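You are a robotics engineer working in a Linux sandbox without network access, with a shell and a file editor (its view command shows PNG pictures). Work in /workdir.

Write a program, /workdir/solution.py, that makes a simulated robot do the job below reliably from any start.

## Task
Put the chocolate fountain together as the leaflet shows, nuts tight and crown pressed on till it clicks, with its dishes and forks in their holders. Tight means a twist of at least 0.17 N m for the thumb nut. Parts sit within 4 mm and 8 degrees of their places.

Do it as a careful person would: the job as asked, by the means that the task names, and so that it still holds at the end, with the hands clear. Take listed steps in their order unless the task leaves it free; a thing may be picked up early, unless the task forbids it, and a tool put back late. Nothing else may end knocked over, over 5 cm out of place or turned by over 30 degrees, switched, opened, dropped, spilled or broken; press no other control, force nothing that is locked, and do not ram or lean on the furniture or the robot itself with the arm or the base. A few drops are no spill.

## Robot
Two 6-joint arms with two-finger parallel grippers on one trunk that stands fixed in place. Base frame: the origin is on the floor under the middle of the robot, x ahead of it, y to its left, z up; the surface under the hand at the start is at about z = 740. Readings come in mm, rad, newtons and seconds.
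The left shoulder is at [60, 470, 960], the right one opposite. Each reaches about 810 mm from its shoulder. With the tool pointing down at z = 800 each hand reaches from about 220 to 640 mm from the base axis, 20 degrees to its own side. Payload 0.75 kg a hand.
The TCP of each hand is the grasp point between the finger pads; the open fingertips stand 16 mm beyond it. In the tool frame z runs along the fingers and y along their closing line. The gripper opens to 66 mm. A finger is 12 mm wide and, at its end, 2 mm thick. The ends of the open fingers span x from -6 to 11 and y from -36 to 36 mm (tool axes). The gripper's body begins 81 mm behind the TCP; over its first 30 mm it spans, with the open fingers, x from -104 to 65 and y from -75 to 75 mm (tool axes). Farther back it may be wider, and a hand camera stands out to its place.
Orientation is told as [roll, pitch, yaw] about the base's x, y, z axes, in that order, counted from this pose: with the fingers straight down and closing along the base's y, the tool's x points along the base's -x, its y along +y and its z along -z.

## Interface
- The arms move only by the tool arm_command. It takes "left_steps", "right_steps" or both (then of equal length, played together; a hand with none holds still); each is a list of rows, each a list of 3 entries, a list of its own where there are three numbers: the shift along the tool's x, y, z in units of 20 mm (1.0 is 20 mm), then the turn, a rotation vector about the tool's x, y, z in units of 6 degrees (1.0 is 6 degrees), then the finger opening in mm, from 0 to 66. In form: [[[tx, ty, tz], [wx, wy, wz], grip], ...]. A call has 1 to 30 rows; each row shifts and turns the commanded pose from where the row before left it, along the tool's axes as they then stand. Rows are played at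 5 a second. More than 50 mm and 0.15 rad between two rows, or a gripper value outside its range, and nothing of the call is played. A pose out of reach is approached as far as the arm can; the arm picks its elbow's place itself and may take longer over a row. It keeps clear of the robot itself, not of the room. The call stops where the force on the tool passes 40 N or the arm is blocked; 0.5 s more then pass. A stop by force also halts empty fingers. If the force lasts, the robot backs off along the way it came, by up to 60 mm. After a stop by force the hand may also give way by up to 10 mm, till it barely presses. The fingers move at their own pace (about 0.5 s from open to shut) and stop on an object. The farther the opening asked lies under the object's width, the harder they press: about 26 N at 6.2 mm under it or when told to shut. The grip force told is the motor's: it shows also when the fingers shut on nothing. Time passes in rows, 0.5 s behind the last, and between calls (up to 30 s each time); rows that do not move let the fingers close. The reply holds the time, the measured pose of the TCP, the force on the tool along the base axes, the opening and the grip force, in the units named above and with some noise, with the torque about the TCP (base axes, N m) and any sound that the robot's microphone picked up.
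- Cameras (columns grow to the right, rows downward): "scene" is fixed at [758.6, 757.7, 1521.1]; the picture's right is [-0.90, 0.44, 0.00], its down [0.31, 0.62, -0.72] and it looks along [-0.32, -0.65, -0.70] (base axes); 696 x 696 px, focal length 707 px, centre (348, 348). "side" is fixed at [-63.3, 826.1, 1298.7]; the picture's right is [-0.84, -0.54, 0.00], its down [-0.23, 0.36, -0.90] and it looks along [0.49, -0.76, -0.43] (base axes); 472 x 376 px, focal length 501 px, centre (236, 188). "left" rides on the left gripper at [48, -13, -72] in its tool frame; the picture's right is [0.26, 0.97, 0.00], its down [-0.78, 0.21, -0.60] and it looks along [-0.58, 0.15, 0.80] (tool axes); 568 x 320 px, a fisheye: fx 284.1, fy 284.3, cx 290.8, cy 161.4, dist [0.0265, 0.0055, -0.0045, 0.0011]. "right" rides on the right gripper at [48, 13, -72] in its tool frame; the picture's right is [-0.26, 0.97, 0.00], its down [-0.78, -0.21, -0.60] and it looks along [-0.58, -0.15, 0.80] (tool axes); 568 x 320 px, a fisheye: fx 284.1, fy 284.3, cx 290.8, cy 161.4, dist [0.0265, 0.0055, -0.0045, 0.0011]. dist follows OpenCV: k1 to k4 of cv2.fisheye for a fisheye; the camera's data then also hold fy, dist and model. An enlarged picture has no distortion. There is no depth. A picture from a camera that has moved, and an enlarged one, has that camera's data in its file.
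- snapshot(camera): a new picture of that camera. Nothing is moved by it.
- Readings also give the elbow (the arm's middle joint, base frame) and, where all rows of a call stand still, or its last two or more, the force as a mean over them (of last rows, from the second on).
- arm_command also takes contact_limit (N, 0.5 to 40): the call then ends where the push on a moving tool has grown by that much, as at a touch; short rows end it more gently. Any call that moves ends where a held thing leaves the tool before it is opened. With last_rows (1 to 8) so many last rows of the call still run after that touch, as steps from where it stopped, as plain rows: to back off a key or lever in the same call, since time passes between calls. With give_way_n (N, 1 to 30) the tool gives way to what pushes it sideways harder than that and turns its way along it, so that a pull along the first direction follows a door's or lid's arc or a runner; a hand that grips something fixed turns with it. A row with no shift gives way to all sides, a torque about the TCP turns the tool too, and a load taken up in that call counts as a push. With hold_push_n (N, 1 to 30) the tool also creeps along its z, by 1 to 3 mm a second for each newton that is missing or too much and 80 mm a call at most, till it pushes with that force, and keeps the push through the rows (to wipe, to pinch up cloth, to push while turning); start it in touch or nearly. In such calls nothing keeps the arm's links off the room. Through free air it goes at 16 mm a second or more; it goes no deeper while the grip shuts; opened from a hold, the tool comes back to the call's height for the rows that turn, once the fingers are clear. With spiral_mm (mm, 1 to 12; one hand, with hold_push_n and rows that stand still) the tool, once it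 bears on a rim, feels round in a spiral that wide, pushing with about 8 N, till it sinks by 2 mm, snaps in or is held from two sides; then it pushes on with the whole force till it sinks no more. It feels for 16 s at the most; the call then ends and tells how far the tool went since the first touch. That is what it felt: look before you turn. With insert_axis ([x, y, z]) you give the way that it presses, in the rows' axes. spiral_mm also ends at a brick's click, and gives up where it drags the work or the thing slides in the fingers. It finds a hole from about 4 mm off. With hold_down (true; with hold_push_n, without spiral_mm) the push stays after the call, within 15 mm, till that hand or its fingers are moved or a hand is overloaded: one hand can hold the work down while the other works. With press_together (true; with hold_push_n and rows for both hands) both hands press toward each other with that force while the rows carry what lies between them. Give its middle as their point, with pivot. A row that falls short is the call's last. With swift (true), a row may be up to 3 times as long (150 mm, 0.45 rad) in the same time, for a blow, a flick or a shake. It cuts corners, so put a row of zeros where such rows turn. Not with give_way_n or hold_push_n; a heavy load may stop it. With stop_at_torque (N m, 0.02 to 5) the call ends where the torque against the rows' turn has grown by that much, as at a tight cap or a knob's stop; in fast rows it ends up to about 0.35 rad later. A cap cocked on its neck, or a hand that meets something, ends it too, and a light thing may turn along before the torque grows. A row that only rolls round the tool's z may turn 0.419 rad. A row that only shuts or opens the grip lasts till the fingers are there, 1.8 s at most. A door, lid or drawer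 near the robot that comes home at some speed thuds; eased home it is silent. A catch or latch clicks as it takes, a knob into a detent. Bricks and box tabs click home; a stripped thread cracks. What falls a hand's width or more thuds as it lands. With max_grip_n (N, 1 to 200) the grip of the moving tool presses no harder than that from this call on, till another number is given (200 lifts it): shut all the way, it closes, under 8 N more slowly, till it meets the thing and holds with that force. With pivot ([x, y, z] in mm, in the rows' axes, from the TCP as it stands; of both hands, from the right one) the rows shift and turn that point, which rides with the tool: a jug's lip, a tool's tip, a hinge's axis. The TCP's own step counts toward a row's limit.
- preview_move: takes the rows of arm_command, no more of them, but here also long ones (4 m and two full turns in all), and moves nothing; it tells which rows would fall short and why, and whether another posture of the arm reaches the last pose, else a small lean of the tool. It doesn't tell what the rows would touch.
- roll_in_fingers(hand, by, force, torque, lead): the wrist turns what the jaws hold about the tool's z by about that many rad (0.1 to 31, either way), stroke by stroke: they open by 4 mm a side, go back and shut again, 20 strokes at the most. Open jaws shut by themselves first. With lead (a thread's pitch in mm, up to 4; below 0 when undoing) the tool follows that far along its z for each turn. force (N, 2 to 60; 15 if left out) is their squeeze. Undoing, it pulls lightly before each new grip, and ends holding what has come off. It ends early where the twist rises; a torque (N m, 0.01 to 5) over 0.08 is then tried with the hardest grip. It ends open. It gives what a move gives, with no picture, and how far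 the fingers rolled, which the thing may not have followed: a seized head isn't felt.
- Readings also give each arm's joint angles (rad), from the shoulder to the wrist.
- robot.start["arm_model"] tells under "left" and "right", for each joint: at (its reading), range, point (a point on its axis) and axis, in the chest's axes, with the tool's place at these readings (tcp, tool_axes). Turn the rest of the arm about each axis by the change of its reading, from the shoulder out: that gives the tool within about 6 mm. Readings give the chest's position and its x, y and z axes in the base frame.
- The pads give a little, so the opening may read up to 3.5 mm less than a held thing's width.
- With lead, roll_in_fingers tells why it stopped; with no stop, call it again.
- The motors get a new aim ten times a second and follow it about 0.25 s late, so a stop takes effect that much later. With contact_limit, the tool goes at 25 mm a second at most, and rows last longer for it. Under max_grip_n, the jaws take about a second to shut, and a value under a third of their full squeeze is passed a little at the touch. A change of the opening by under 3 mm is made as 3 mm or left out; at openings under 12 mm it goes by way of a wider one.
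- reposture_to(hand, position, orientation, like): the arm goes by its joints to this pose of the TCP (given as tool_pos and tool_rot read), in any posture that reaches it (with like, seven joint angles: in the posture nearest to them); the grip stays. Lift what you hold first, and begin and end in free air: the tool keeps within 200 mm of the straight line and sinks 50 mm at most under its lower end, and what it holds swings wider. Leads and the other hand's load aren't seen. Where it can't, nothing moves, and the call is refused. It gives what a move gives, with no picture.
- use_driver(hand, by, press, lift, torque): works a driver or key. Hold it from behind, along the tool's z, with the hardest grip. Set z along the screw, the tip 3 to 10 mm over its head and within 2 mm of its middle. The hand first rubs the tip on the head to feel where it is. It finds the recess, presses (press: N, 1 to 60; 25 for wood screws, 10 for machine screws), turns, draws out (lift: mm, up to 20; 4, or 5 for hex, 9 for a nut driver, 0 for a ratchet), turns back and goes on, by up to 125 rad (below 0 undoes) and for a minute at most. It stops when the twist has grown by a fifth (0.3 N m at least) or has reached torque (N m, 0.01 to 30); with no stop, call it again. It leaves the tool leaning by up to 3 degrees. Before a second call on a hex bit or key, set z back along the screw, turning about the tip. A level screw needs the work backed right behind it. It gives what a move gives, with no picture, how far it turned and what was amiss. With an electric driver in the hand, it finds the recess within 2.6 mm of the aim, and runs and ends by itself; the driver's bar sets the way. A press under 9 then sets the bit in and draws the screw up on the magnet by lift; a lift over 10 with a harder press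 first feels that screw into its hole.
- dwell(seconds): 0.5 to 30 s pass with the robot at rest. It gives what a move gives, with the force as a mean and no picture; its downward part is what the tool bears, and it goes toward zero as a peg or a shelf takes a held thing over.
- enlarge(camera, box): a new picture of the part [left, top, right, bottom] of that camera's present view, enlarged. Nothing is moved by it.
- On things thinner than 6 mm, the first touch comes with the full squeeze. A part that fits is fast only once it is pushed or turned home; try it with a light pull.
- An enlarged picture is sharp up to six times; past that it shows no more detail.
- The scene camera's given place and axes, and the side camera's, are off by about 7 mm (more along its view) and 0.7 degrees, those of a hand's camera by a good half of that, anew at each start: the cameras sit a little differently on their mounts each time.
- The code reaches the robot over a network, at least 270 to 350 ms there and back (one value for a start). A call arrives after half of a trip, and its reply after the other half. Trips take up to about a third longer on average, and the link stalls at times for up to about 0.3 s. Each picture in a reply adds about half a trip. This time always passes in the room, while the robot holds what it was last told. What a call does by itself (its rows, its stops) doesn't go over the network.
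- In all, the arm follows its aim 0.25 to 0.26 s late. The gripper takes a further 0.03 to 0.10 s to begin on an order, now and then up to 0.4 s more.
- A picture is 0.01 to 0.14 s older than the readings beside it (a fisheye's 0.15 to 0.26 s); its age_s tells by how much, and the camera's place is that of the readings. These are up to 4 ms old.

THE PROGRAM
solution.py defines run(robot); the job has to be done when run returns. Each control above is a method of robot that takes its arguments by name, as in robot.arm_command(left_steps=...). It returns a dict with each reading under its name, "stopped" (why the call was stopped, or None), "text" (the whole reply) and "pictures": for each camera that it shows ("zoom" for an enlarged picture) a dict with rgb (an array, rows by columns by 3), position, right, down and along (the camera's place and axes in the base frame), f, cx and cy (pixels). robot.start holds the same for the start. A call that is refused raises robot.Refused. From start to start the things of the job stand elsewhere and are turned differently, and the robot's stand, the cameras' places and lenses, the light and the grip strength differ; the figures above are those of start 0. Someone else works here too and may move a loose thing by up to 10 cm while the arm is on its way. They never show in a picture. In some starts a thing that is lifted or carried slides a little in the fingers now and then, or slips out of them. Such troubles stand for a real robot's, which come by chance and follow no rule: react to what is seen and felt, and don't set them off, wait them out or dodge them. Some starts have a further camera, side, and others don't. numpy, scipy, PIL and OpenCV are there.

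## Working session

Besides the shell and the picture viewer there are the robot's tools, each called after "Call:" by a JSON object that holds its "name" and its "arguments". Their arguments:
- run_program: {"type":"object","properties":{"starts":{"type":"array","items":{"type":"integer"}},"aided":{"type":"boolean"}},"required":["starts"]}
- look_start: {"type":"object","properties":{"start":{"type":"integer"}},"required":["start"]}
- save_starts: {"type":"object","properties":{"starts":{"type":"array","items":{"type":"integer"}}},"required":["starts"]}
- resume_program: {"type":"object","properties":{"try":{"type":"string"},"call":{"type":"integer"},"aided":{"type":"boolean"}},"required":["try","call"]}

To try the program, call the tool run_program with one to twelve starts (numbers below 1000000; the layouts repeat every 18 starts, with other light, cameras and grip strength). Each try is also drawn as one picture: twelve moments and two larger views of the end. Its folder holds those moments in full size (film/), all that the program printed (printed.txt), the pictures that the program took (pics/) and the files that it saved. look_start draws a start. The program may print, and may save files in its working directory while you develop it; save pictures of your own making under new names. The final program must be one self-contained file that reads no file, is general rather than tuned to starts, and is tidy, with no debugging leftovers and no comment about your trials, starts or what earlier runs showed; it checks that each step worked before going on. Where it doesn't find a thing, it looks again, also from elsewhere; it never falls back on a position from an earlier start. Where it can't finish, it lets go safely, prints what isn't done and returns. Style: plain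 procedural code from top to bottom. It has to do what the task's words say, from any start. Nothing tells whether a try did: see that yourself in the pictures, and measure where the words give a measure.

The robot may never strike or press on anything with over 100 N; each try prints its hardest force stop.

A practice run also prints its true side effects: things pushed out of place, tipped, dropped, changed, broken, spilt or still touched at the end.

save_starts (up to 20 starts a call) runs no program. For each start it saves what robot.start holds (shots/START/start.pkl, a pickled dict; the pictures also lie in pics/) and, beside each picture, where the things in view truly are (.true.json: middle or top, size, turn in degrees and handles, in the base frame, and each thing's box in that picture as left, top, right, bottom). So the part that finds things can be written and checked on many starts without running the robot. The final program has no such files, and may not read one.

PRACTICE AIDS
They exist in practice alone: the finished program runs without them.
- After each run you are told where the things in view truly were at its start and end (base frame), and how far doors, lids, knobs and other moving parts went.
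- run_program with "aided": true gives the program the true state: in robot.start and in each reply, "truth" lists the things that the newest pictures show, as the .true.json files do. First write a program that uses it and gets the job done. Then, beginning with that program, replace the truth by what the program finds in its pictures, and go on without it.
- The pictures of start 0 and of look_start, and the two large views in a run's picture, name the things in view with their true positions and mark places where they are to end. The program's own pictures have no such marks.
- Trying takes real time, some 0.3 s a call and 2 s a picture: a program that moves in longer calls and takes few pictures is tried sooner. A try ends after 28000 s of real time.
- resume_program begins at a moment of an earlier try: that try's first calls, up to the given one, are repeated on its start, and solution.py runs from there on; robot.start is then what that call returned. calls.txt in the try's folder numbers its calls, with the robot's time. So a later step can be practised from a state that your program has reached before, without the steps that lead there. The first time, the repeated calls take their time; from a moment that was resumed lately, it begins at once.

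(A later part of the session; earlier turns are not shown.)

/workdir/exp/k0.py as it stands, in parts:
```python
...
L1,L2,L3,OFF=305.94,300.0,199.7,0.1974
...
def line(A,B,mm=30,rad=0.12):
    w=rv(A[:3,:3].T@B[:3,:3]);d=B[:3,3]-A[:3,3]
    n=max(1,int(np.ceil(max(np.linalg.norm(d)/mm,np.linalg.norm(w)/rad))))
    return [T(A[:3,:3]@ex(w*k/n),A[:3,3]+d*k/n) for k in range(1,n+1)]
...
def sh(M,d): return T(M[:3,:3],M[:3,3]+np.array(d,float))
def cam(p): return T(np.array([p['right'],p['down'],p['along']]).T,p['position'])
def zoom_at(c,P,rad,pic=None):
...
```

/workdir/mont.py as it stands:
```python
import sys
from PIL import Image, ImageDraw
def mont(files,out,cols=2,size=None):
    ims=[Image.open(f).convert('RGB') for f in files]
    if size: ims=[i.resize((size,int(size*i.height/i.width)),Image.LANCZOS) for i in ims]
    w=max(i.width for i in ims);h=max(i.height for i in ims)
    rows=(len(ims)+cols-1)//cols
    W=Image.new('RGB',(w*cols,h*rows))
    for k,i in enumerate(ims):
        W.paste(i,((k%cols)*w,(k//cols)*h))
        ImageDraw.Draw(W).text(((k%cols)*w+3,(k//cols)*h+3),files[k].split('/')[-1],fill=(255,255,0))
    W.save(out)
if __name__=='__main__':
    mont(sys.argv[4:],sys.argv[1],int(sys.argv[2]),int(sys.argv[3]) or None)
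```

Call:
{"name": "run_program", "arguments": {"starts": [0,15,3], "aided": true}}

```text
start 0: the program ran to its end; ended at 244 s after 143 calls; force stops 0; side effects: none; picture: runs/007_start0/film.png
truly, at the start (base frame, mm): fountain bowl middle [549.0, 384.0, 770.0], turned 89.0 degrees; fountain tower middle [319.0, 385.0, 837.0], turned -104.0 degrees; fountain auger middle [660.0, -30.0, 845.0], turned -90.0 degrees; large fountain tier middle [581.0, -239.0, 769.0], turned -93.0 degrees; medium fountain tier middle [602.0, -394.0, 769.0], turned -155.0 degrees; small fountain tier middle [425.0, -227.0, 769.0], turned 113.0 degrees; sprinkle dish middle [350.0, -40.0, 770.0], turned -90.0 degrees; sprinkle dish middle [306.0, -235.0, 770.0], turned 94.0 degrees; dipping fork middle [658.0, 208.0, 831.0], turned -90.0 degrees; dipping fork middle [660.0, 150.0, 831.0], turned -90.0 degrees; dipping fork middle [658.0, 88.0, 831.0], turned -90.0 degrees; dipping fork middle [659.0, 28.0, 831.0], turned -90.0 degrees; thumb nut middle [292.0, 195.0, 753.0], turned 79.0 degrees; thumb nut middle [308.0, 245.0, 759.0], turned -57.0 degrees; fountain crown middle [369.0, 241.0, 775.0], turned -37.0 degrees; fountain base middle [515.0, 30.0, 798.0], turned -90.0 degrees
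truly, at the end (base frame, mm): fountain bowl middle [549.0, 384.0, 770.0], turned 89.0 degrees; fountain tower middle [319.0, 385.0, 837.0], turned -104.0 degrees; fountain auger middle [660.0, -30.0, 845.0], turned -90.0 degrees; large fountain tier middle [581.0, -239.0, 769.0], turned -93.0 degrees; medium fountain tier middle [602.0, -394.0, 769.0], turned -155.0 degrees; small fountain tier middle [425.0, -227.0, 769.0], turned 113.0 degrees; sprinkle dish middle [350.0, -40.0, 770.0], turned -90.0 degrees; sprinkle dish middle [306.0, -235.0, 770.0], turned 94.0 degrees; dipping fork middle [658.0, 208.0, 831.0], turned -90.0 degrees; dipping fork middle [660.0, 150.0, 831.0], turned -90.0 degrees; dipping fork middle [658.0, 88.0, 831.0], turned -90.0 degrees; dipping fork middle [659.0, 28.0, 831.0], turned -90.0 degrees; thumb nut middle [292.0, 195.0, 753.0], turned 79.0 degrees; thumb nut middle [308.0, 245.0, 759.0], turned -57.0 degrees; fountain crown middle [369.0, 241.0, 775.0], turned -37.0 degrees; fountain base middle [515.0, 30.0, 798.0], turned -90.0 degrees

start 15: the program ran to its end; ended at 35 s after 38 calls; force stops 0; side effects: none; picture: runs/007_start15/film.png
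truly, at the start (base frame, mm): fountain bowl middle [575.0, 388.0, 770.0], turned 35.0 degrees; fountain tower middle [351.0, 326.0, 837.0], turned -80.0 degrees; fountain auger middle [660.0, -30.0, 845.0], turned -90.0 degrees; large fountain tier middle [616.0, -306.0, 769.0], turned 2.0 degrees; medium fountain tier middle [465.0, -380.0, 769.0], turned -90.0 degrees; small fountain tier middle [330.0, -341.0, 769.0], turned -161.0 degrees; sprinkle dish middle [371.0, -40.0, 770.0], turned 150.0 degrees; sprinkle dish middle [465.0, -217.0, 770.0], turned 8.0 degrees; dipping fork middle [658.0, 208.0, 831.0], turned -90.0 degrees; dipping fork middle [660.0, 153.0, 831.0], turned -90.0 degrees; dipping fork middle [659.0, 88.0, 831.0], turned -90.0 degrees; dipping fork middle [659.0, 28.0, 831.0], turned -90.0 degrees; thumb nut middle [397.0, 176.0, 759.0], turned -49.0 degrees; thumb nut middle [284.0, 22.0, 752.0], turned 88.0 degrees; fountain crown middle [338.0, -246.0, 775.0], turned 130.0 degrees; fountain base middle [515.0, 30.0, 798.0], turned -90.0 degrees
truly, at the end (base frame, mm): fountain bowl middle [575.0, 388.0, 770.0], turned 35.0 degrees; fountain tower middle [351.0, 326.0, 837.0], turned -80.0 degrees; fountain auger middle [660.0, -30.0, 845.0], turned -90.0 degrees; large fountain tier middle [616.0, -306.0, 769.0], turned 2.0 degrees; medium fountain tier middle [465.0, -380.0, 769.0], turned -90.0 degrees; small fountain tier middle [330.0, -341.0, 769.0], turned -161.0 degrees; sprinkle dish middle [371.0, -40.0, 770.0], turned 150.0 degrees; sprinkle dish middle [465.0, -217.0, 770.0], turned 8.0 degrees; dipping fork middle [658.0, 208.0, 831.0], turned -90.0 degrees; dipping fork middle [660.0, 153.0, 831.0], turned -90.0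 degrees; dipping fork middle [659.0, 88.0, 831.0], turned -90.0 degrees; dipping fork middle [659.0, 28.0, 831.0], turned -90.0 degrees; thumb nut middle [397.0, 176.0, 759.0], turned -49.0 degrees; thumb nut middle [284.0, 22.0, 752.0], turned 88.0 degrees; fountain crown middle [338.0, -246.0, 775.0], turned 130.0 degrees

start 3: the program ran to its end; ended at 40 s after 37 calls; force stops 0; side effects: none; picture: runs/007_start3/film.png
truly, at the start (base frame, mm): fountain bowl middle [576.0, 366.0, 770.0], turned -54.0 degrees; fountain tower middle [375.0, 370.0, 837.0], turned -90.0 degrees; fountain auger middle [660.0, -30.0, 845.0], turned -90.0 degrees; large fountain tier middle [595.0, -280.0, 769.0], turned -90.0 degrees; medium fountain tier middle [439.0, -399.0, 769.0], turned 95.0 degrees; small fountain tier middle [333.0, -230.0, 769.0], turned -116.0 degrees; sprinkle dish middle [329.0, -20.0, 770.0], turned 61.0 degrees; sprinkle dish middle [438.0, -261.0, 770.0], turned 157.0 degrees; dipping fork middle [659.0, 208.0, 831.0], turned -90.0 degrees; dipping fork middle [660.0, 150.0, 831.0], turned -90.0 degrees; dipping fork middle [659.0, 88.0, 831.0], turned -90.0 degrees; dipping fork middle [659.0, 28.0, 831.0], turned -90.0 degrees; thumb nut middle [330.0, 251.0, 759.0], turned -36.0 degrees; thumb nut middle [395.0, 148.0, 759.0], turned -136.0 degrees; fountain crown middle [315.0, 62.0, 775.0], turned 47.0 degrees; fountain base middle [515.0, 30.0, 798.0], turned -90.0 degrees
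truly, at the end (base frame, mm): fountain bowl middle [576.0, 366.0, 770.0], turned -54.0 degrees; fountain tower middle [375.0, 370.0, 837.0], turned -90.0 degrees; fountain auger middle [660.0, -30.0, 845.0], turned -90.0 degrees; large fountain tier middle [595.0, -280.0, 769.0], turned -90.0 degrees; medium fountain tier middle [439.0, -399.0, 769.0], turned 95.0 degrees; small fountain tier middle [333.0, -230.0, 769.0], turned -116.0 degrees; sprinkle dish middle [329.0, -20.0, 770.0], turned 61.0 degrees; sprinkle dish middle [438.0, -261.0, 770.0], turned 157.0 degrees; dipping fork middle [659.0, 208.0, 831.0], turned -90.0 degrees; dipping fork middle [660.0, 150.0, 831.0], turned -90.0 degrees; dipping fork middle [659.0, 88.0, 831.0], turned -90.0 degrees; dipping fork middle [659.0, 28.0, 831.0], turned -90.0 degrees; thumb nut middle [330.0, 251.0, 759.0], turned -36.0 degrees; thumb nut middle [395.0, 148.0, 759.0], turned -136.0 degrees; fountain crown middle [315.0, 62.0, 775.0], turned 47.0 degrees
```

```bash
cd /workdir; ls runs; python3 -c "
import pickle,glob
for f in sorted(glob.glob('runs/*/pics.pkl'))[:1]:
    for i,p in enumerate(pickle.load(open(f,'rb'))): print(i,p['tag'],p['rgb'].shape[:2],p['f'],p['cx'],p['cy'],p['along'])
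"
```

```text
002_start1
003_start1
004_start0
005_start0
005_start5
006_start0
007_start0
007_start15
007_start3
0 scene full (696, 696) 707.3 348.0 348.0 [-0.3171 -0.645  -0.6953]
1 scene base (696, 696) 1703.3 515.4 363.7 [-0.3171 -0.645  -0.6953]
2 scene baseL (696, 696) 3418.4 507.5 48.3 [-0.3171 -0.645  -0.6953]
3 scene baseR (696, 696) 4034.8 912.8 616.1 [-0.3171 -0.645  -0.6953]
4 scene baseC (696, 696) 3619.5 706.2 406.9 [-0.3171 -0.645  -0.6953]
5 scene fountain bowl [549.0, 384.0, 770.0] (696, 696) 2563.8 279.1 -398.8 [-0.3171 -0.645  -0.6953]
6 scene fountain tower [319.0, 385.0, 837.0] (696, 696) 2912.7 -432.4 -74.1 [-0.3171 -0.645  -0.6953]
7 scene fountain auger [660.0, -30.0, 845.0] (696, 696) 3155.4 1160.0 464.0 [-0.3171 -0.645  -0.6953]
8 scene large fountain tier [581.0, -239.0, 769.0] (696, 696) 5127.6 1529.8 920.8 [-0.3171 -0.645  -0.6953]
9 scene medium fountain tier [602.0, -394.0, 769.0] (696, 696) 6476.9 2161.3 1465.3 [-0.3171 -0.645  -0.6953]
10 scene small fountain tier [425.0, -227.0, 769.0] (696, 696) 7238.9 1125.9 1361.3 [-0.3171 -0.645  -0.6953]
11 scene sprinkle dish [350.0, -40.0, 770.0] (696, 696) 8487.0 246.0 960.0 [-0.3171 -0.645  -0.6953]
12 scene sprinkle dish [306.0, -235.0, 770.0] (696, 696) 9651.9 586.8 1965.2 [-0.3171 -0.645  -0.6953]
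13 scene dipping fork [660.0, 150.0, 831.0] (696, 696) 3175.8 981.1 44.9 [-0.3171 -0.645  -0.6953]
14 scene thumb nut [292.0, 195.0, 753.0] (696, 696) 10701.0 -1392.0 -242.1 [-0.3171 -0.645  -0.6953]
15 scene thumb nut [308.0, 245.0, 759.0] (696, 696) 10255.1 -1464.5 -558.2 [-0.3171 -0.645  -0.6953]
16 scene fountain crown [369.0, 241.0, 775.0] (696, 696) 7573.0 -588.9 -380.1 [-0.3171 -0.645  -0.6953]
17 side full (376, 472) 501.4 236.0 188.0 [ 0.4875 -0.7587 -0.4322]
18 side base (376, 472) 966.8 286.1 165.8 [ 0.4875 -0.7587 -0.4322]
19 side baseL (376, 472) 1923.7 477.7 15.3 [ 0.4875 -0.7587 -0.4322]
20 side baseR (376, 472) 2271.3 211.1 194.8 [ 0.4875 -0.7587 -0.4322]
21 side baseC (376, 472) 2071.7 345.5 157.0 [ 0.4875 -0.7587 -0.4322]
22 side fountain bowl [549.0, 384.0, 770.0] (376, 472) 1472.8 693.2 -105.8 [ 0.4875 -0.7587 -0.4322]
23 side fountain tower [319.0, 385.0, 837.0] (376, 472) 1300.1 386.4 -111.5 [ 0.4875 -0.7587 -0.4322]
24 side fountain auger [660.0, -30.0, 845.0] (376, 472) 1984.4 479.4 308.7 [ 0.4875 -0.7587 -0.4322]
25 side large fountain tier [581.0, -239.0, 769.0] (376, 472) 2945.6 165.5 323.1 [ 0.4875 -0.7587 -0.4322]
26 side medium fountain tier [602.0, -394.0, 769.0] (376, 472) 3770.4 -12.2 503.8 [ 0.4875 -0.7587 -0.4322]
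27 side small fountain tier [425.0, -227.0, 769.0] (376, 472) 3847.4 -243.6 253.2 [ 0.4875 -0.7587 -0.4322]
28 side sprinkle dish [350.0, -40.0, 770.0] (376, 472) 4384.2 -244.9 -70.0 [ 0.4875 -0.7587 -0.4322]
29 side sprinkle dish [306.0, -235.0, 770.0] (376, 472) 4833.9 -805.2 173.5 [ 0.4875 -0.7587 -0.4322]
30 side dipping fork [660.0, 150.0, 831.0] (376, 472) 2049.1 704.0 175.7 [ 0.4875 -0.7587 -0.4322]
31 side thumb nut [292.0, 195.0, 753.0] (376, 472) 4961.1 8.4 -811.4 [ 0.4875 -0.7587 -0.4322]
32 side thumb nut [308.0, 245.0, 759.0] (376, 472) 4713.0 231.3 -846.0 [ 0.4875 -0.7587 -0.4322]
33 side fountain crown [369.0, 241.0, 775.0] (376, 472) 3770.4 442.8 -488.8 [ 0.4875 -0.7587 -0.4322]
34 left full (320, 568) 284.1 290.8 161.4 [ 0.5605 -0.2039 -0.8027]
35 left wide (568, 568) 399.7 298.8 286.9 [ 0.5607 -0.204  -0.8025]
36 left full (320, 568) 284.1 290.8 161.4 [ 0.7453 -0.3336 -0.5772]
37 left wide (568, 568) 399.7 298.8 286.9 [ 0.7453 -0.3337 -0.5771]
38 left full (320, 568) 284.1 290.8 161.4 [ 0.5853 -0.7353 -0.3416]
39 left wide (568, 568) 399.7 298.8 286.9 [ 0.5854 -0.7352 -0.3416]
40 left full (320, 568) 284.1 290.8 161.4 [ 0.4825 -0.5447 -0.6859]
41 left wide (568, 568) 399.7 298.8 286.9 [ 0.4826 -0.5447 -0.6858]
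42 left full (320, 568) 284.1 290.8 161.4 [ 0.7817  0.0167 -0.6234]
43 left wide (568, 568) 399.7 298.8 286.9 [ 0.7818  0.0166 -0.6234]
44 left full (320, 568) 284.1 290.8 161.4 [ 0.5737 -0.2089 -0.792 ]
45 left wide (568, 568) 399.7 298.8 286.9 [ 0.5733 -0.2086 -0.7923]
46 left all (568, 568) 132.4 283.8 283.8 [ 0.573  -0.2084 -0.7926]
47 left corner (568, 568) 300.7 644.7 644.7 [ 0.5727 -0.2082 -0.7929]
48 left fing66 (320, 568) 284.1 290.8 161.4 [ 0.5713 -0.207  -0.7942]
49 left fingz66 (568, 568) 476.4 285.8 240.2 [ 0.571  -0.2069 -0.7944]
50 left fing40 (320, 568) 284.1 290.8 161.4 [ 0.568  -0.2078 -0.7963]
51 left fingz40 (568, 568) 476.4 285.8 240.2 [ 0.5679 -0.2077 -0.7964]
52 left fing20 (320, 568) 284.1 290.8 161.4 [ 0.5673 -0.2066 -0.7971]
53 left fingz20 (568, 568) 476.4 285.8 240.2 [ 0.5672 -0.2065 -0.7972]
54 left fing0 (320, 568) 284.1 290.8 161.4 [ 0.5668 -0.2058 -0.7978]
55 left fingz0 (568, 568) 476.4 285.8 240.2 [ 0.5667 -0.2057 -0.7979]
56 right full (320, 568) 284.1 290.8 161.4 [ 0.5387  0.2572 -0.8023]
57 right wide (568, 568) 399.7 298.8 286.9 [ 0.5389  0.2575 -0.802 ]
58 right full (320, 568) 284.1 290.8 161.4 [ 0.7161  0.3988 -0.5729]
59 right wide (568, 568) 399.7 298.8 286.9 [ 0.7161  0.3989 -0.5728]
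60 right full (320, 568) 284.1 290.8 161.4 [ 0.7139  0.6122 -0.34  ]
61 right wide (568, 568) 399.7 298.8 286.9 [ 0.714   0.6121 -0.34  ]
62 right all (568, 568) 132.4 283.8 283.8 [ 0.714   0.6121 -0.34  ]
63 right corner (568, 568) 300.7 644.7 644.7 [ 0.7141  0.612  -0.34  ]
64 right fing66 (320, 568) 284.1 290.8 161.4 [ 0.7144  0.6118 -0.3396]
65 right fingz66 (568, 568) 476.4 285.8 240.2 [ 0.7144  0.6118 -0.3395]
66 right fing40 (320, 568) 284.1 290.8 161.4 [ 0.7143  0.614  -0.336 ]
67 right fingz40 (568, 568) 476.4 285.8 240.2 [ 0.7143  0.6139 -0.336 ]
68 right fing20 (320, 568) 284.1 290.8 161.4 [ 0.7134  0.6151 -0.3357]
69 right fingz20 (568, 568) 476.4 285.8 240.2 [ 0.7135  0.615  -0.3357]
70 right fing0 (320, 568) 284.1 290.8 161.4 [ 0.7134  0.6158 -0.3345]
71 right fingz0 (568, 568) 476.4 285.8 240.2 [ 0.7134  0.6158 -0.3344]
72 scene grip (696, 696) 1764.3 212.0 686.0 [-0.3171 -0.645  -0.6953]
73 side grip (376, 472) 1193.2 426.4 447.4 [ 0.4875 -0.7587 -0.4322]
74 scene grip (696, 696) 1764.3 212.0 686.0 [-0.3171 -0.645  -0.6953]
75 side grip (376, 472) 1193.2 426.4 447.4 [ 0.4875 -0.7587 -0.4322]
76 scene grip (696, 696) 1829.9 68.6 597.7 [-0.3171 -0.645  -0.6953]
77 side grip (376, 472) 1002.8 366.0 350.0 [ 0.4875 -0.7587 -0.4322]
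78 scene grip (696, 696) 1850.5 40.6 578.3 [-0.3171 -0.645  -0.6953]
79 side grip (376, 472) 992.2 357.7 332.5 [ 0.4875 -0.7587 -0.4322]
80 scene grip (696, 696) 1850.5 40.6 573.0 [-0.3171 -0.645  -0.6953]
81 side grip (376, 472) 997.5 358.3 328.3 [ 0.4875 -0.7587 -0.4322]
```

```bash
cd /workdir; cat > show.py <<'EOF'
import pickle,sys,numpy as np
from PIL import Image,ImageDraw
def show(ps,out,cols,size=None,gam=1,labels=None):
    ims=[Image.fromarray((255*(p/255.)**gam).astype(np.uint8)) for p in ps]
    if size: ims=[i.resize((size,int(size*i.height/i.width)),Image.LANCZOS) for i in ims]
    w=max(i.width for i in ims);h=max(i.height for i in ims)
    W=Image.new('RGB',(w*cols,h*((len(ims)+cols-1)//cols)))
    for k,i in enumerate(ims):
        W.paste(i,((k%cols)*w,(k//cols)*h))
        if labels: ImageDraw.Draw(W).text(((k%cols)*w+3,(k//cols)*h+3),str(labels[k]),fill=(255,255,0))
    W.save(out)
if __name__=='__main__':
    P=pickle.load(open(sys.argv[1],'rb'));idx=eval(sys.argv[2])
    show([P[i]['rgb'] for i in idx],sys.argv[6] if len(sys.argv)>6 else 'pics/m1.png',int(sys.argv[3]),int(sys.argv[4]) or None,float(sys.argv[5]),['%d %s'%(i,P[i]['tag']) for i in idx])
EOF
python3 show.py runs/007_start0/pics.pkl "[19,21,22,23,24,25,26,27,28,30,31,33]" 3 0 0.8; python3 show.py runs/007_start0/pics.pkl "[34,36,38,48,50,52,54,64,70]" 3 0 0.6 pics/m2.png;  python3 show.py runs/007_start0/pics.pkl "[72,74,76,78,73,75,77,79]" 4 420 0.55 pics/m3.png
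```

```text
(no output)
```

View /workdir/pics/m1.png

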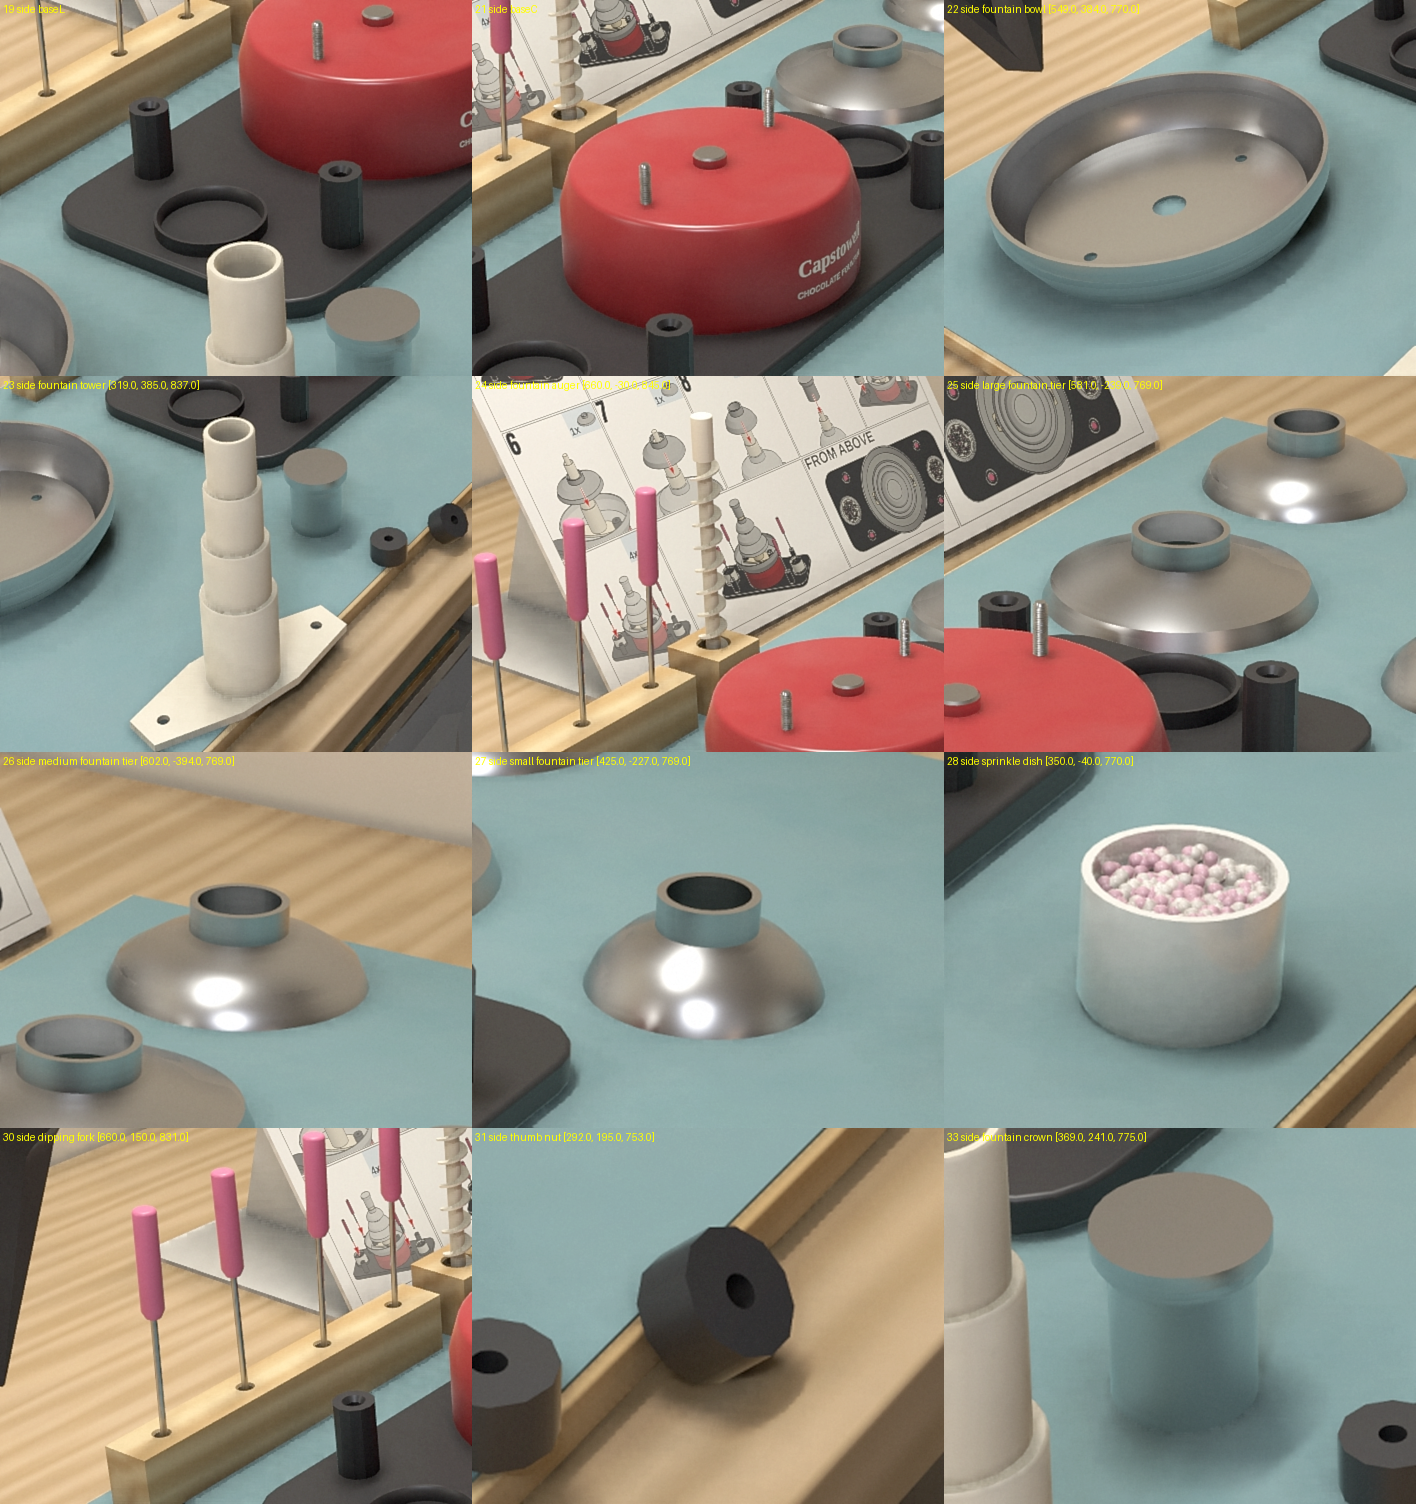

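View /workdir/pics/m2.png

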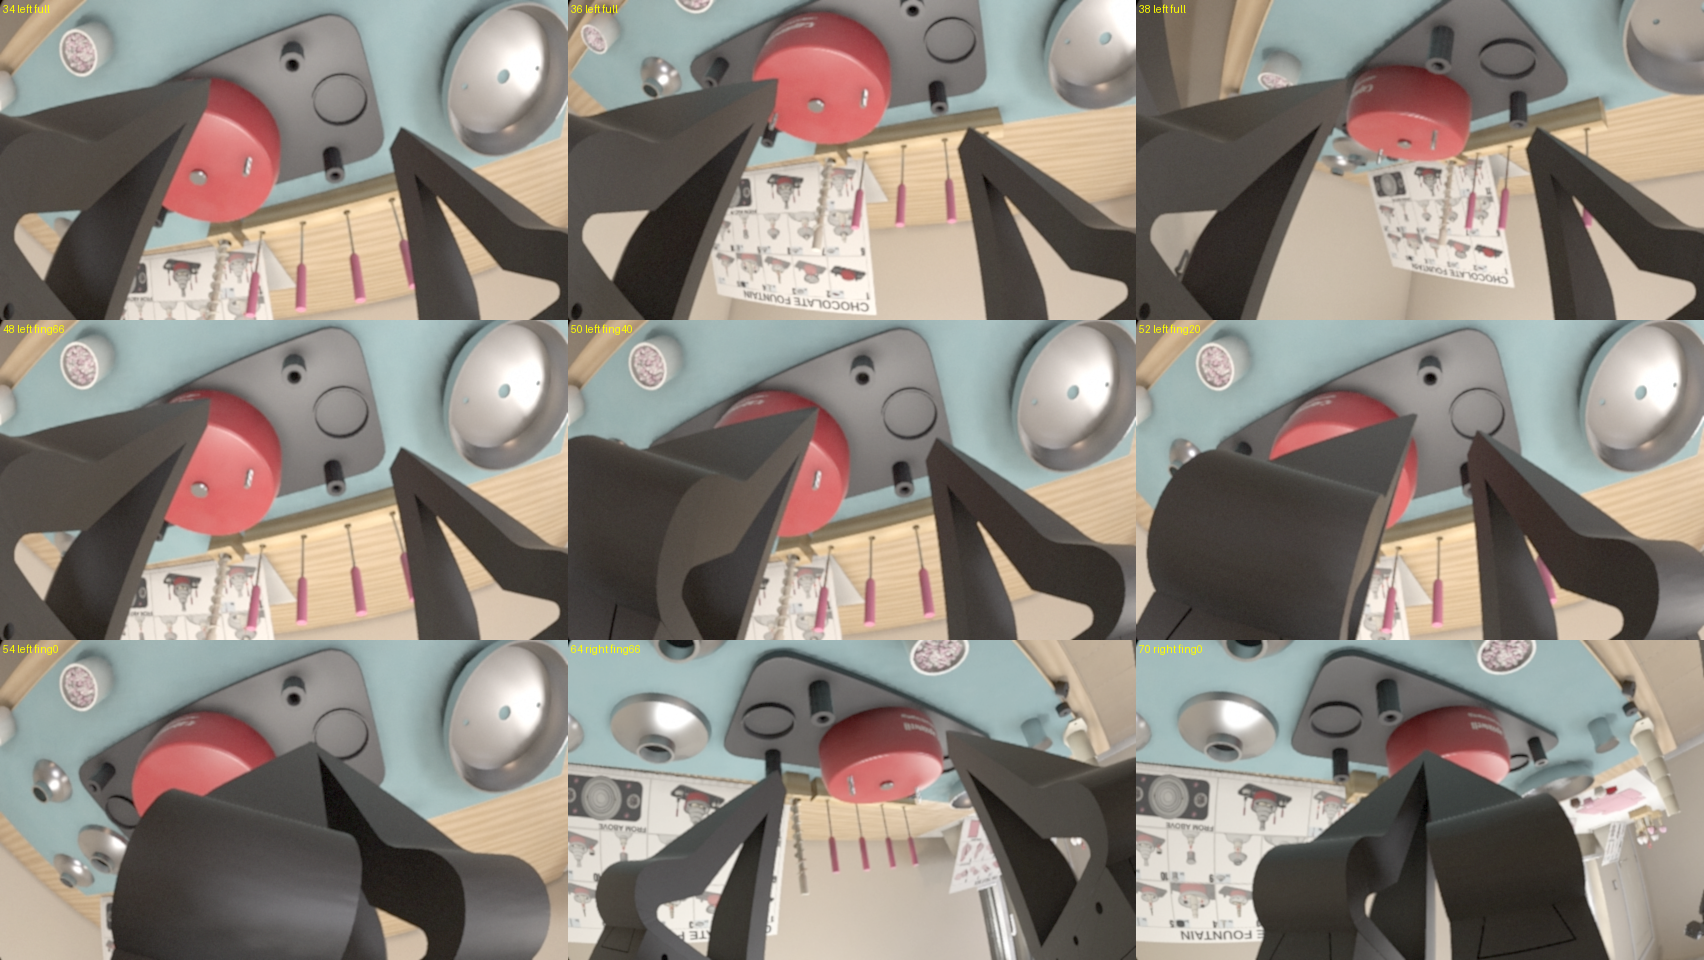

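View /workdir/pics/m3.png

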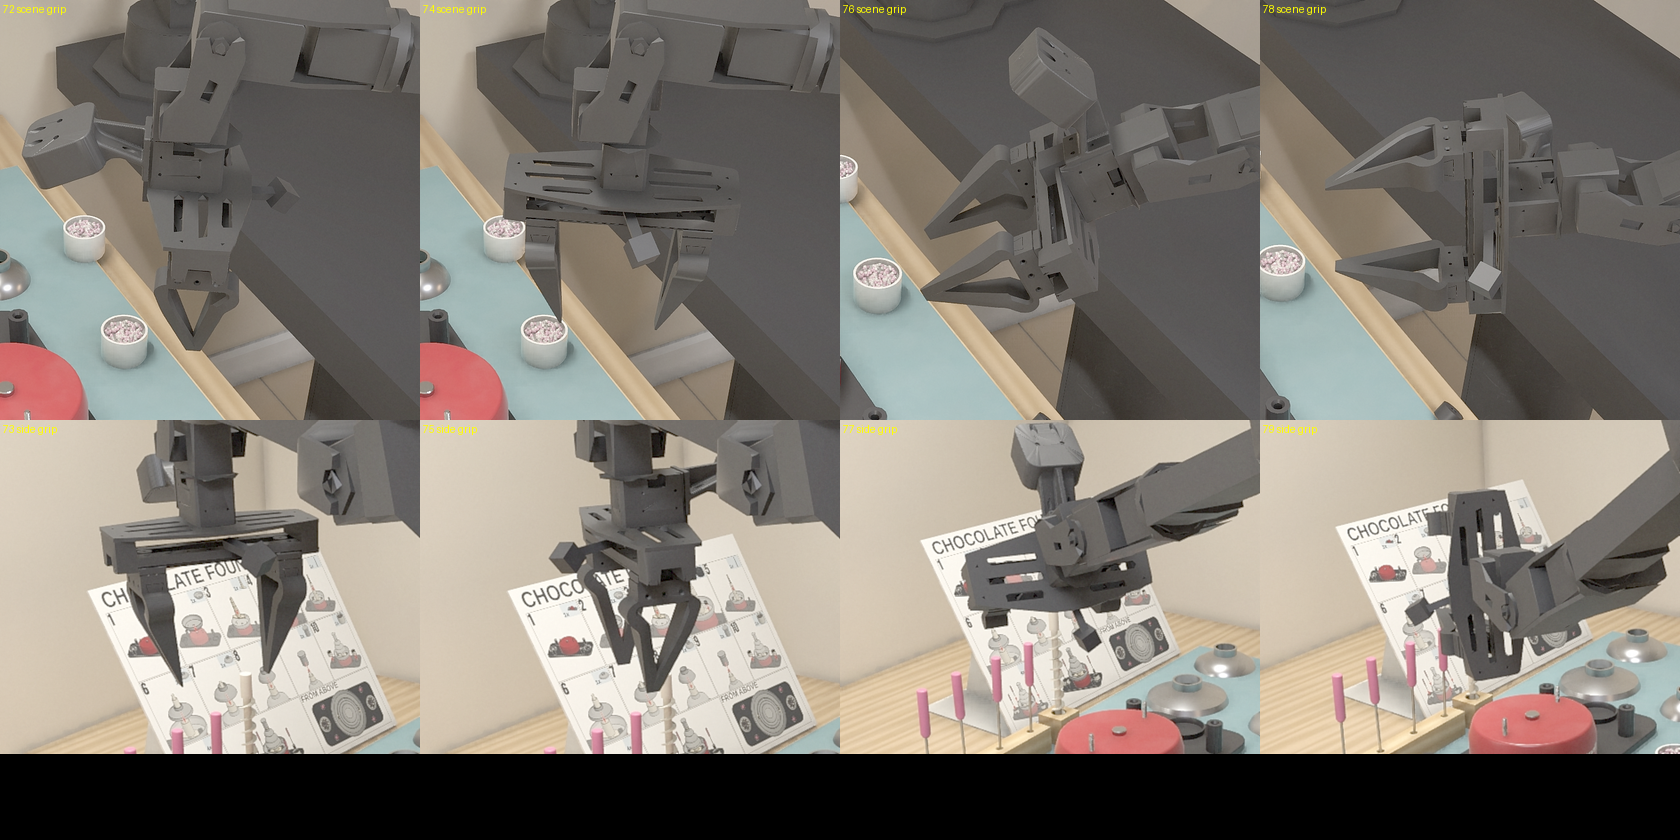

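```bash
cd /workdir
cat > src/10_math.py <<'EOF'
import numpy as np
import cv2
from scipy.spatial.transform import Rotation


# ---------------------------------------------------------------- frames

EX, EY, EZ = np.eye(3)
DOWN = np.diag([-1.0, 1.0, -1.0])
RAD = np.pi / 180
norm = np.linalg.norm


def unit(v):
    return v / np.maximum(norm(v, axis=-1, keepdims=True), 1e-12)


def turn(w):
    return cv2.Rodrigues(np.array(w, float))[0]


def turn_of(R):
    return Rotation.from_matrix(R).as_rotvec()


def frame(p=(0, 0, 0), R=None):
    M = np.eye(4)
    M[:3, 3] = p
    if R is not None:
        M[:3, :3] = R
    return M


def inverse(M):
    return frame(-M[:3, :3].T @ M[:3, 3], M[:3, :3].T)


def carry(M, P):
    return np.asarray(P, float) @ M[:3, :3].T + M[:3, 3]


def shifted(M, d):
    return frame(M[:3, 3] + d, M[:3, :3])


def turned(M, w, about=None):
    """M turned by the rotation vector w about a point, its own origin by default."""
    c = M[:3, 3] if about is None else np.asarray(about, float)
    R = turn(w)
    return frame(c + R @ (M[:3, 3] - c), R @ M[:3, :3])


def upright(p, yaw=0.0):
    return frame(p, turn(EZ * yaw))


def yaw_of(M):
    return np.arctan2(M[1, 0], M[0, 0])


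def lean_of(M):
    return np.arccos(np.clip(M[2, 2], -1, 1))


def wrap(a, period=2 * np.pi):
    return (a + period / 2) % period - period / 2


def swing(a, b):
    """The smallest rotation vector that takes direction a to direction b."""
    c = np.cross(a, b)
    return unit(c) * np.arctan2(norm(c), np.dot(a, b))


def blend(A, B, t):
    w = turn_of(B[:3, :3] @ A[:3, :3].T)
    return frame(A[:3, 3] + t * (B[:3, 3] - A[:3, 3]), turn(t * w) @ A[:3, :3])


def tool_axes(heading, tilt):
    """Fingers tilted up from straight down toward a heading, closing along a level line."""
    return turn(EZ * heading) @ turn(-EY * tilt) @ DOWN
EOF
cat > src/30_vision.py <<'EOF'


# ---------------------------------------------------------------- pictures

def make_view(picture):
    """A picture with its camera's pose and lens, and a smoothed copy for finding edges."""
    axes = np.array([picture["right"], picture["down"], picture["along"]], float).T
    u, _, vt = np.linalg.svd(axes)
    rgb = np.ascontiguousarray(picture["rgb"], np.uint8)
    soft = cv2.GaussianBlur(rgb.astype(np.float32), (0, 0), 0.9)
    return {"rgb": rgb, "soft": 16 * np.sqrt(soft + 12), "pose": frame(picture["position"], u @ vt),
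            "f": np.array([picture["f"], picture.get("fy", picture["f"])]),
            "c": np.array([picture["cx"], picture["cy"]]) - 0.5,
            "dist": picture.get("dist") if picture.get("model") == "fisheye" else None, "screens": []}


def project(view, P):
    Q = (np.asarray(P, float) - view["pose"][:3, 3]) @ view["pose"][:3, :3]
    if view["dist"] is None:
        return Q[..., :2] / np.maximum(Q[..., 2:], 1.0) * view["f"] + view["c"]
    r = np.maximum(norm(Q[..., :2], axis=-1, keepdims=True), 1e-9)
    a = np.arctan2(r, Q[..., 2:])
    bent = a * np.polyval(np.append(view["dist"][::-1], 1), a * a)
    return Q[..., :2] / r * bent * view["f"] + view["c"]


def sight(view, uv):
    """Directions of the lines of sight through pixels."""
    d = (np.asarray(uv, float) - view["c"]) / view["f"]
    if view["dist"] is not None:
        bent = np.maximum(norm(d, axis=-1, keepdims=True), 1e-9)
        a = bent
        for _ in range(5):
            a = bent / np.polyval(np.append(view["dist"][::-1], 1), a * a)
        d = np.concatenate([d / bent * np.sin(a), np.cos(a)], -1)
    else:
        d = unit(np.concatenate([d, np.ones_like(d[..., :1])], -1))
    return d @ view["pose"][:3, :3].T


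def at_height(view, uv, z):
    d, eye = sight(view, uv), view["pose"][:3, 3]
    return eye + d * (z - eye[2]) / np.minimum(d[..., 2:], -1e-3)


def in_picture(view, uv, margin=3):
    h, w = view["rgb"].shape[:2]
    return (uv[..., 0] > margin) & (uv[..., 0] < w - 1 - margin) & (uv[..., 1] > margin) & (uv[..., 1] < h - 1 - margin)


def pixels(image, uv):
    flat = np.asarray(uv, np.float32).reshape(len(uv), -1, 2)
    got = cv2.remap(image, flat[..., 0], flat[..., 1], cv2.INTER_LINEAR, borderMode=cv2.BORDER_REPLICATE)
    return got.reshape(uv.shape[:-1] + image.shape[2:])


def px_per_mm(view, p):
    return view["f"][0] / norm(np.asarray(p) - view["pose"][:3, 3])


# ---------------------------------------------------------------- what hides what

def hidden_by(shape, P, eye, skin=0.8):
    """Which points a shape hides from an eye, all in the shape's own frame."""
    reach = norm(eye - P, axis=1)
    D = (eye - P) / reach[:, None]
    hidden = np.zeros(len(P), bool)
    cones = shape["cones"]
    if len(cones):
        x, y, r0, z0, r1, z1 = (c[None] for c in cones.T)
        px, py, pz = P[:, :1] - x, P[:, 1:2] - y, P[:, 2:]
        dx, dy, dz = D[:, :1], D[:, 1:2], D[:, 2:]
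        flat = np.abs(z1 - z0) < 1e-6
        t = (z0 - pz) / np.where(np.abs(dz) < 1e-9, 1e-9, dz)
        r = np.hypot(px + t * dx, py + t * dy)
        hit = flat & (t > skin) & (t < reach[:, None]) & (r > np.minimum(r0, r1) - 1e-6) & (r < np.maximum(r0, r1))
        k = (r1 - r0) / np.where(flat, 1, z1 - z0)
        here = r0 + k * (pz - z0) - 0.05
        a = dx * dx + dy * dy - (k * dz) ** 2
        a = np.where(np.abs(a) < 1e-9, 1e-9, a)
        b = px * dx + py * dy - here * k * dz
        square = b * b - a * (px * px + py * py - here * here)
        root = np.sqrt(np.maximum(square, 0))
        for t in ((-b - root) / a, (-b + root) / a):
            z = pz + t * dz
            hit |= ~flat & (square > 0) & (t > skin) & (t < reach[:, None]) & ((z - z0) * (z - z1) < 0)
        hidden |= hit.any(1)
    for planes in shape["hulls"]:
        out, rate = P @ planes[:, :3].T + planes[:, 3] + 0.05, D @ planes[:, :3].T
        t = -out / np.where(np.abs(rate) < 1e-9, 1e-9, rate)
        enter = np.where(rate < 0, t, -1e9).max(1)
        leave = np.where(rate >= 0, t, 1e9).min(1)
        hidden |= (enter < leave) & (leave > skin) & (enter < reach)
    return hidden


def hidden_in(view, P, screens):
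    hidden = np.zeros(len(P), bool)
    for shape, pose in screens:
        back = inverse(pose)
        hidden |= hidden_by(shape, carry(back, P), carry(back, view["pose"][:3, 3]))
    return hidden


def edge_points(shape, eye, step):
    """Points along a shape's edges and outlines as seen from an eye, their directions and their edge's number."""
    P, D, which = [], [], []

    def add(points, directions):
        which.append(np.full(len(points), len(P)))
        P.append(points)
        D.append(np.broadcast_to(directions, points.shape))

    def add_line(a, b):
        n = int(np.clip(norm(b - a) / step, 1, 30))
        add(a + (np.arange(n)[:, None] + 0.5) / n * (b - a), unit(b - a))

    for x, y, r, z in shape["rings"]:
        a = np.linspace(0, 2 * np.pi, int(np.clip(2 * np.pi * r / step, 12, 90)), endpoint=False)
        c, s = np.cos(a), np.sin(a)
        add(np.stack([x + r * c, y + r * s, z + 0 * c], 1), np.stack([-s, c, 0 * c], 1))
    for x, y, r0, z0, r1, z1 in shape["sides"]:
        cos = (r0 + (r1 - r0) / (z1 - z0) * (eye[2] - z0)) / max(np.hypot(eye[0] - x, eye[1] - y), 1e-6)
        for sign in (-1, 1):
            a = np.arctan2(eye[1] - y, eye[0] - x) + sign * np.arccos(np.clip(cos, -1, 1))
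            out = np.array([np.cos(a), np.sin(a), 0]) * (abs(cos) < 0.98)
            add_line(np.array([x, y, z0]) + r0 * out, np.array([x, y, z1]) + r1 * out)
    for a, b in shape["lines"]:
        add_line(a, b)
    return np.concatenate(P), np.concatenate(D), np.concatenate(which)


def seen_edges(view, shape, pose, screens=(), spacing=7):
    """The edge points of a shape at a pose that a view should show: own-frame points, pixels and pixel normals."""
    eye = carry(inverse(pose), view["pose"][:3, 3])
    P, D, which = edge_points(shape, eye, spacing / px_per_mm(view, carry(pose, shape["middle"])))
    W = carry(pose, P)
    uv = project(view, W)
    keep = in_picture(view, uv) & ((W - view["pose"][:3, 3]) @ view["pose"][:3, 2] > 10)
    keep[keep] = ~hidden_by(shape, P[keep], eye)
    keep[keep] = ~hidden_in(view, W[keep], list(screens) + view["screens"])
    along = unit(project(view, W[keep] + 0.2 * D[keep] @ pose[:3, :3].T) - uv[keep])
    return P[keep], uv[keep], along[:, ::-1] * [1, -1], which[keep]


# ---------------------------------------------------------------- fitting a shape to edges

def edge_strength(view, uv, normal, reach, width=2):
    """Strength of the colour change across each point's normal, at whole pixels from -reach to reach."""
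    across = np.arange(-reach - 1, reach + 2)[None, :, None, None] * normal[:, None, None]
    along = np.linspace(-width, width, 3)[None, None, :, None] * (normal[:, ::-1] * [1, -1])[:, None, None]
    colours = pixels(view["soft"], uv[:, None, None] + across + along).mean(2)
    return norm(colours[:, 2:] - colours[:, :-2], axis=2) / 2


def nearest_edges(view, uv, normal, reach):
    """For each point the offset of the likeliest edge along its normal, and how distinct that edge is (0 to 1)."""
    g = edge_strength(view, uv, normal, reach + 1)
    left, mid, right = g[:, :-2], g[:, 1:-1], g[:, 2:]
    offsets = np.arange(-reach, reach + 1)
    distinct = mid ** 2 / (mid ** 2 + 2.5 ** 2) * (mid >= left) * (mid > right)
    best = (distinct * mid ** 0.5 * np.exp(-1.5 * (offsets / reach) ** 2)).argmax(1)
    i = np.arange(len(uv))
    curve = np.minimum(left[i, best] - 2 * mid[i, best] + right[i, best], -1e-6)
    return offsets[best] + np.clip(0.5 * (left[i, best] - right[i, best]) / curve, -0.5, 0.5), distinct[i, best]
EOF
cat > geo0.py <<'EOF'
exec(open('src/10_math.py').read());exec(open('src/30_vision.py').read())
import pickle,json,glob
from scipy.spatial import ConvexHull
from show import show
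np.set_printoptions(suppress=True,linewidth=200,precision=2)
def shp(rings=(),sides=(),lines=(),cones=(),hulls=(),middle=(0,0,0)):
    return dict(rings=np.array(rings,float).reshape(-1,4),sides=np.array(sides,float).reshape(-1,6),lines=np.array(lines,float).reshape(-1,2,3),cones=np.array(cones,float).reshape(-1,6),hulls=list(hulls),middle=np.array(middle,float))
def truth(s):
    allt={}
    for f in glob.glob(f'shots/{s}/pics/*.true.json'):
        for x in json.load(open(f))['things']: allt[(x['name'],tuple(x['centre']))]=x
    return list(allt.values())
def draw(v,uvs,im=None,col=(0,255,0)):
    im=v['rgb'].copy() if im is None else im
    for p in uvs:
        if abs(p[0])<5000 and abs(p[1])<5000: cv2.circle(im,(int(round(p[0]*16)),int(round(p[1]*16))),12,col,-1,cv2.LINE_AA,4)
    return im
EOF
cat > geo1.py <<'EOF'
exec(open('geo0.py').read())
from scipy.optimize import least_squares
R={'fountain bowl':[(95.5,36)],'sprinkle dish':[(25.5,36)],'fountain crown':[(21.5,46)],'large fountain tier':[(64,0)],'medium fountain tier':[(52,0)],'small fountain tier':[(40,0)],'thumb nut':[(12.3,14)]}
out={}
for s in (0,3,15):
  P=pickle.load(open(f'runs/007_start{s}/pics.pkl','rb'));tr=truth(s)
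  for c in ('scene','side'):
    items=[]
    for p in P:
        for t in tr:
            if p['tag']==c+' '+t['name']+' %s'%t['centre'] and t['name'] in R and t['tilt']==0:
                items.append((make_view(p),shp([(0,0,r,z) for r,z in R[t['name']]]),frame([t['centre'][0],t['centre'][1],752])))
    C0=items[0][0]['pose'].copy();A=[];pts=[]
    for v,S,M in items:
        Q,uv,n,_=seen_edges(v,S,M);k=px_per_mm(v,M[:3,3]);rr=int(30*k)
        gx=cv2.Sobel(v['soft'],-1,1,0)/8;gy=cv2.Sobel(v['soft'],-1,0,1)/8
        pad=rr+5;gx=np.pad(gx,((pad,pad),(pad,pad),(0,0)));gy=np.pad(gy,((pad,pad),(pad,pad),(0,0)))
        sc=0
        for (a,b),(nx,ny) in zip(np.round(uv).astype(int)+pad,n):
            g=norm(gx[b-rr:b+rr+1:2,a-rr:a+rr+1:2]*nx+gy[b-rr:b+rr+1:2,a-rr:a+rr+1:2]*ny,axis=2);sc=sc+g/(g+3)
        j,i=np.unravel_index(sc.argmax(),sc.shape);d=np.array([i,j])*2-rr
        pts.append((v,carry(M,[0,0,S['rings'][0][3]]),project(v,carry(M,[0,0,S['rings'][0][3]]))+d,k))
    def f(x):
        C=turned(shifted(C0,x[:3]),x[3:]/1000)
        return np.concatenate([(project(dict(v,pose=C),p)-uv)/k for v,p,uv,k in pts]+[x/20])
    r=least_squares(f,np.zeros(6),loss='soft_l1',f_scale=0.5);print(s,c,r.x,np.round(r.fun[:-6],1))
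    out[s,c]=turned(shifted(C0,r.x[:3]),r.x[3:]/1000)
pickle.dump(out,open('cams0.pkl','wb'))
EOF
python3 geo1.py
```

```text
0 scene [  3.63  -5.05   6.36   8.39  12.95 -14.23] [-0.2  0.1  0.1 -0.2 -0.1  0.2  0.2 -0.   0.1 -0.1 -0.1  0.1  0.1 -0.1 -0.1  0. ]
0 side [-1.15  3.4  -0.16 -0.31  1.62 -0.68] [-0.1 -0.1  0.   0.4  0.1 -0.3 -0.2  0.1 -0.2 -0.1  0.1 -0.1 -0.1  0.1  0.3  0.1]
3 scene [ 5.15 -9.57 -0.27  1.49 -3.5  -1.4 ] [-0.4 -0.4 -0.1  1.5 -0.  -0.4 -0.   0.   0.2 -0.1 -0.   0.1  0.1  0.   0.1  0.2  0.2 -0.1]
3 side [ 2.43 -1.79 -4.88  6.64 -3.98 -1.83] [ 0.1  0.  -0.  -0.2  0.2  0.1  0.1  0.3 -0.1 -0.2 -0.3  0.  -0.  -0.   0.   0.1  0.  -0. ]
15 scene [ -1.7   -5.4   -2.17  -0.87  -8.14 -10.13] [-0.1 -0.1  0.1 -0.1 -0.1 -0.   0.2  0.  -0.1 -0.  -0.1  0.1  0.2  0.1 -0.2  0.1]
15 side [ 2.79 -2.45 -4.87 -1.18 -6.32 -5.27] [ 0.  -0.1 -0.3  0.1  0.1 -0.1  0.  -0.2  0.   0.2  0.3 -0.1 -0.  -0.1 -0.2  0.3]
```

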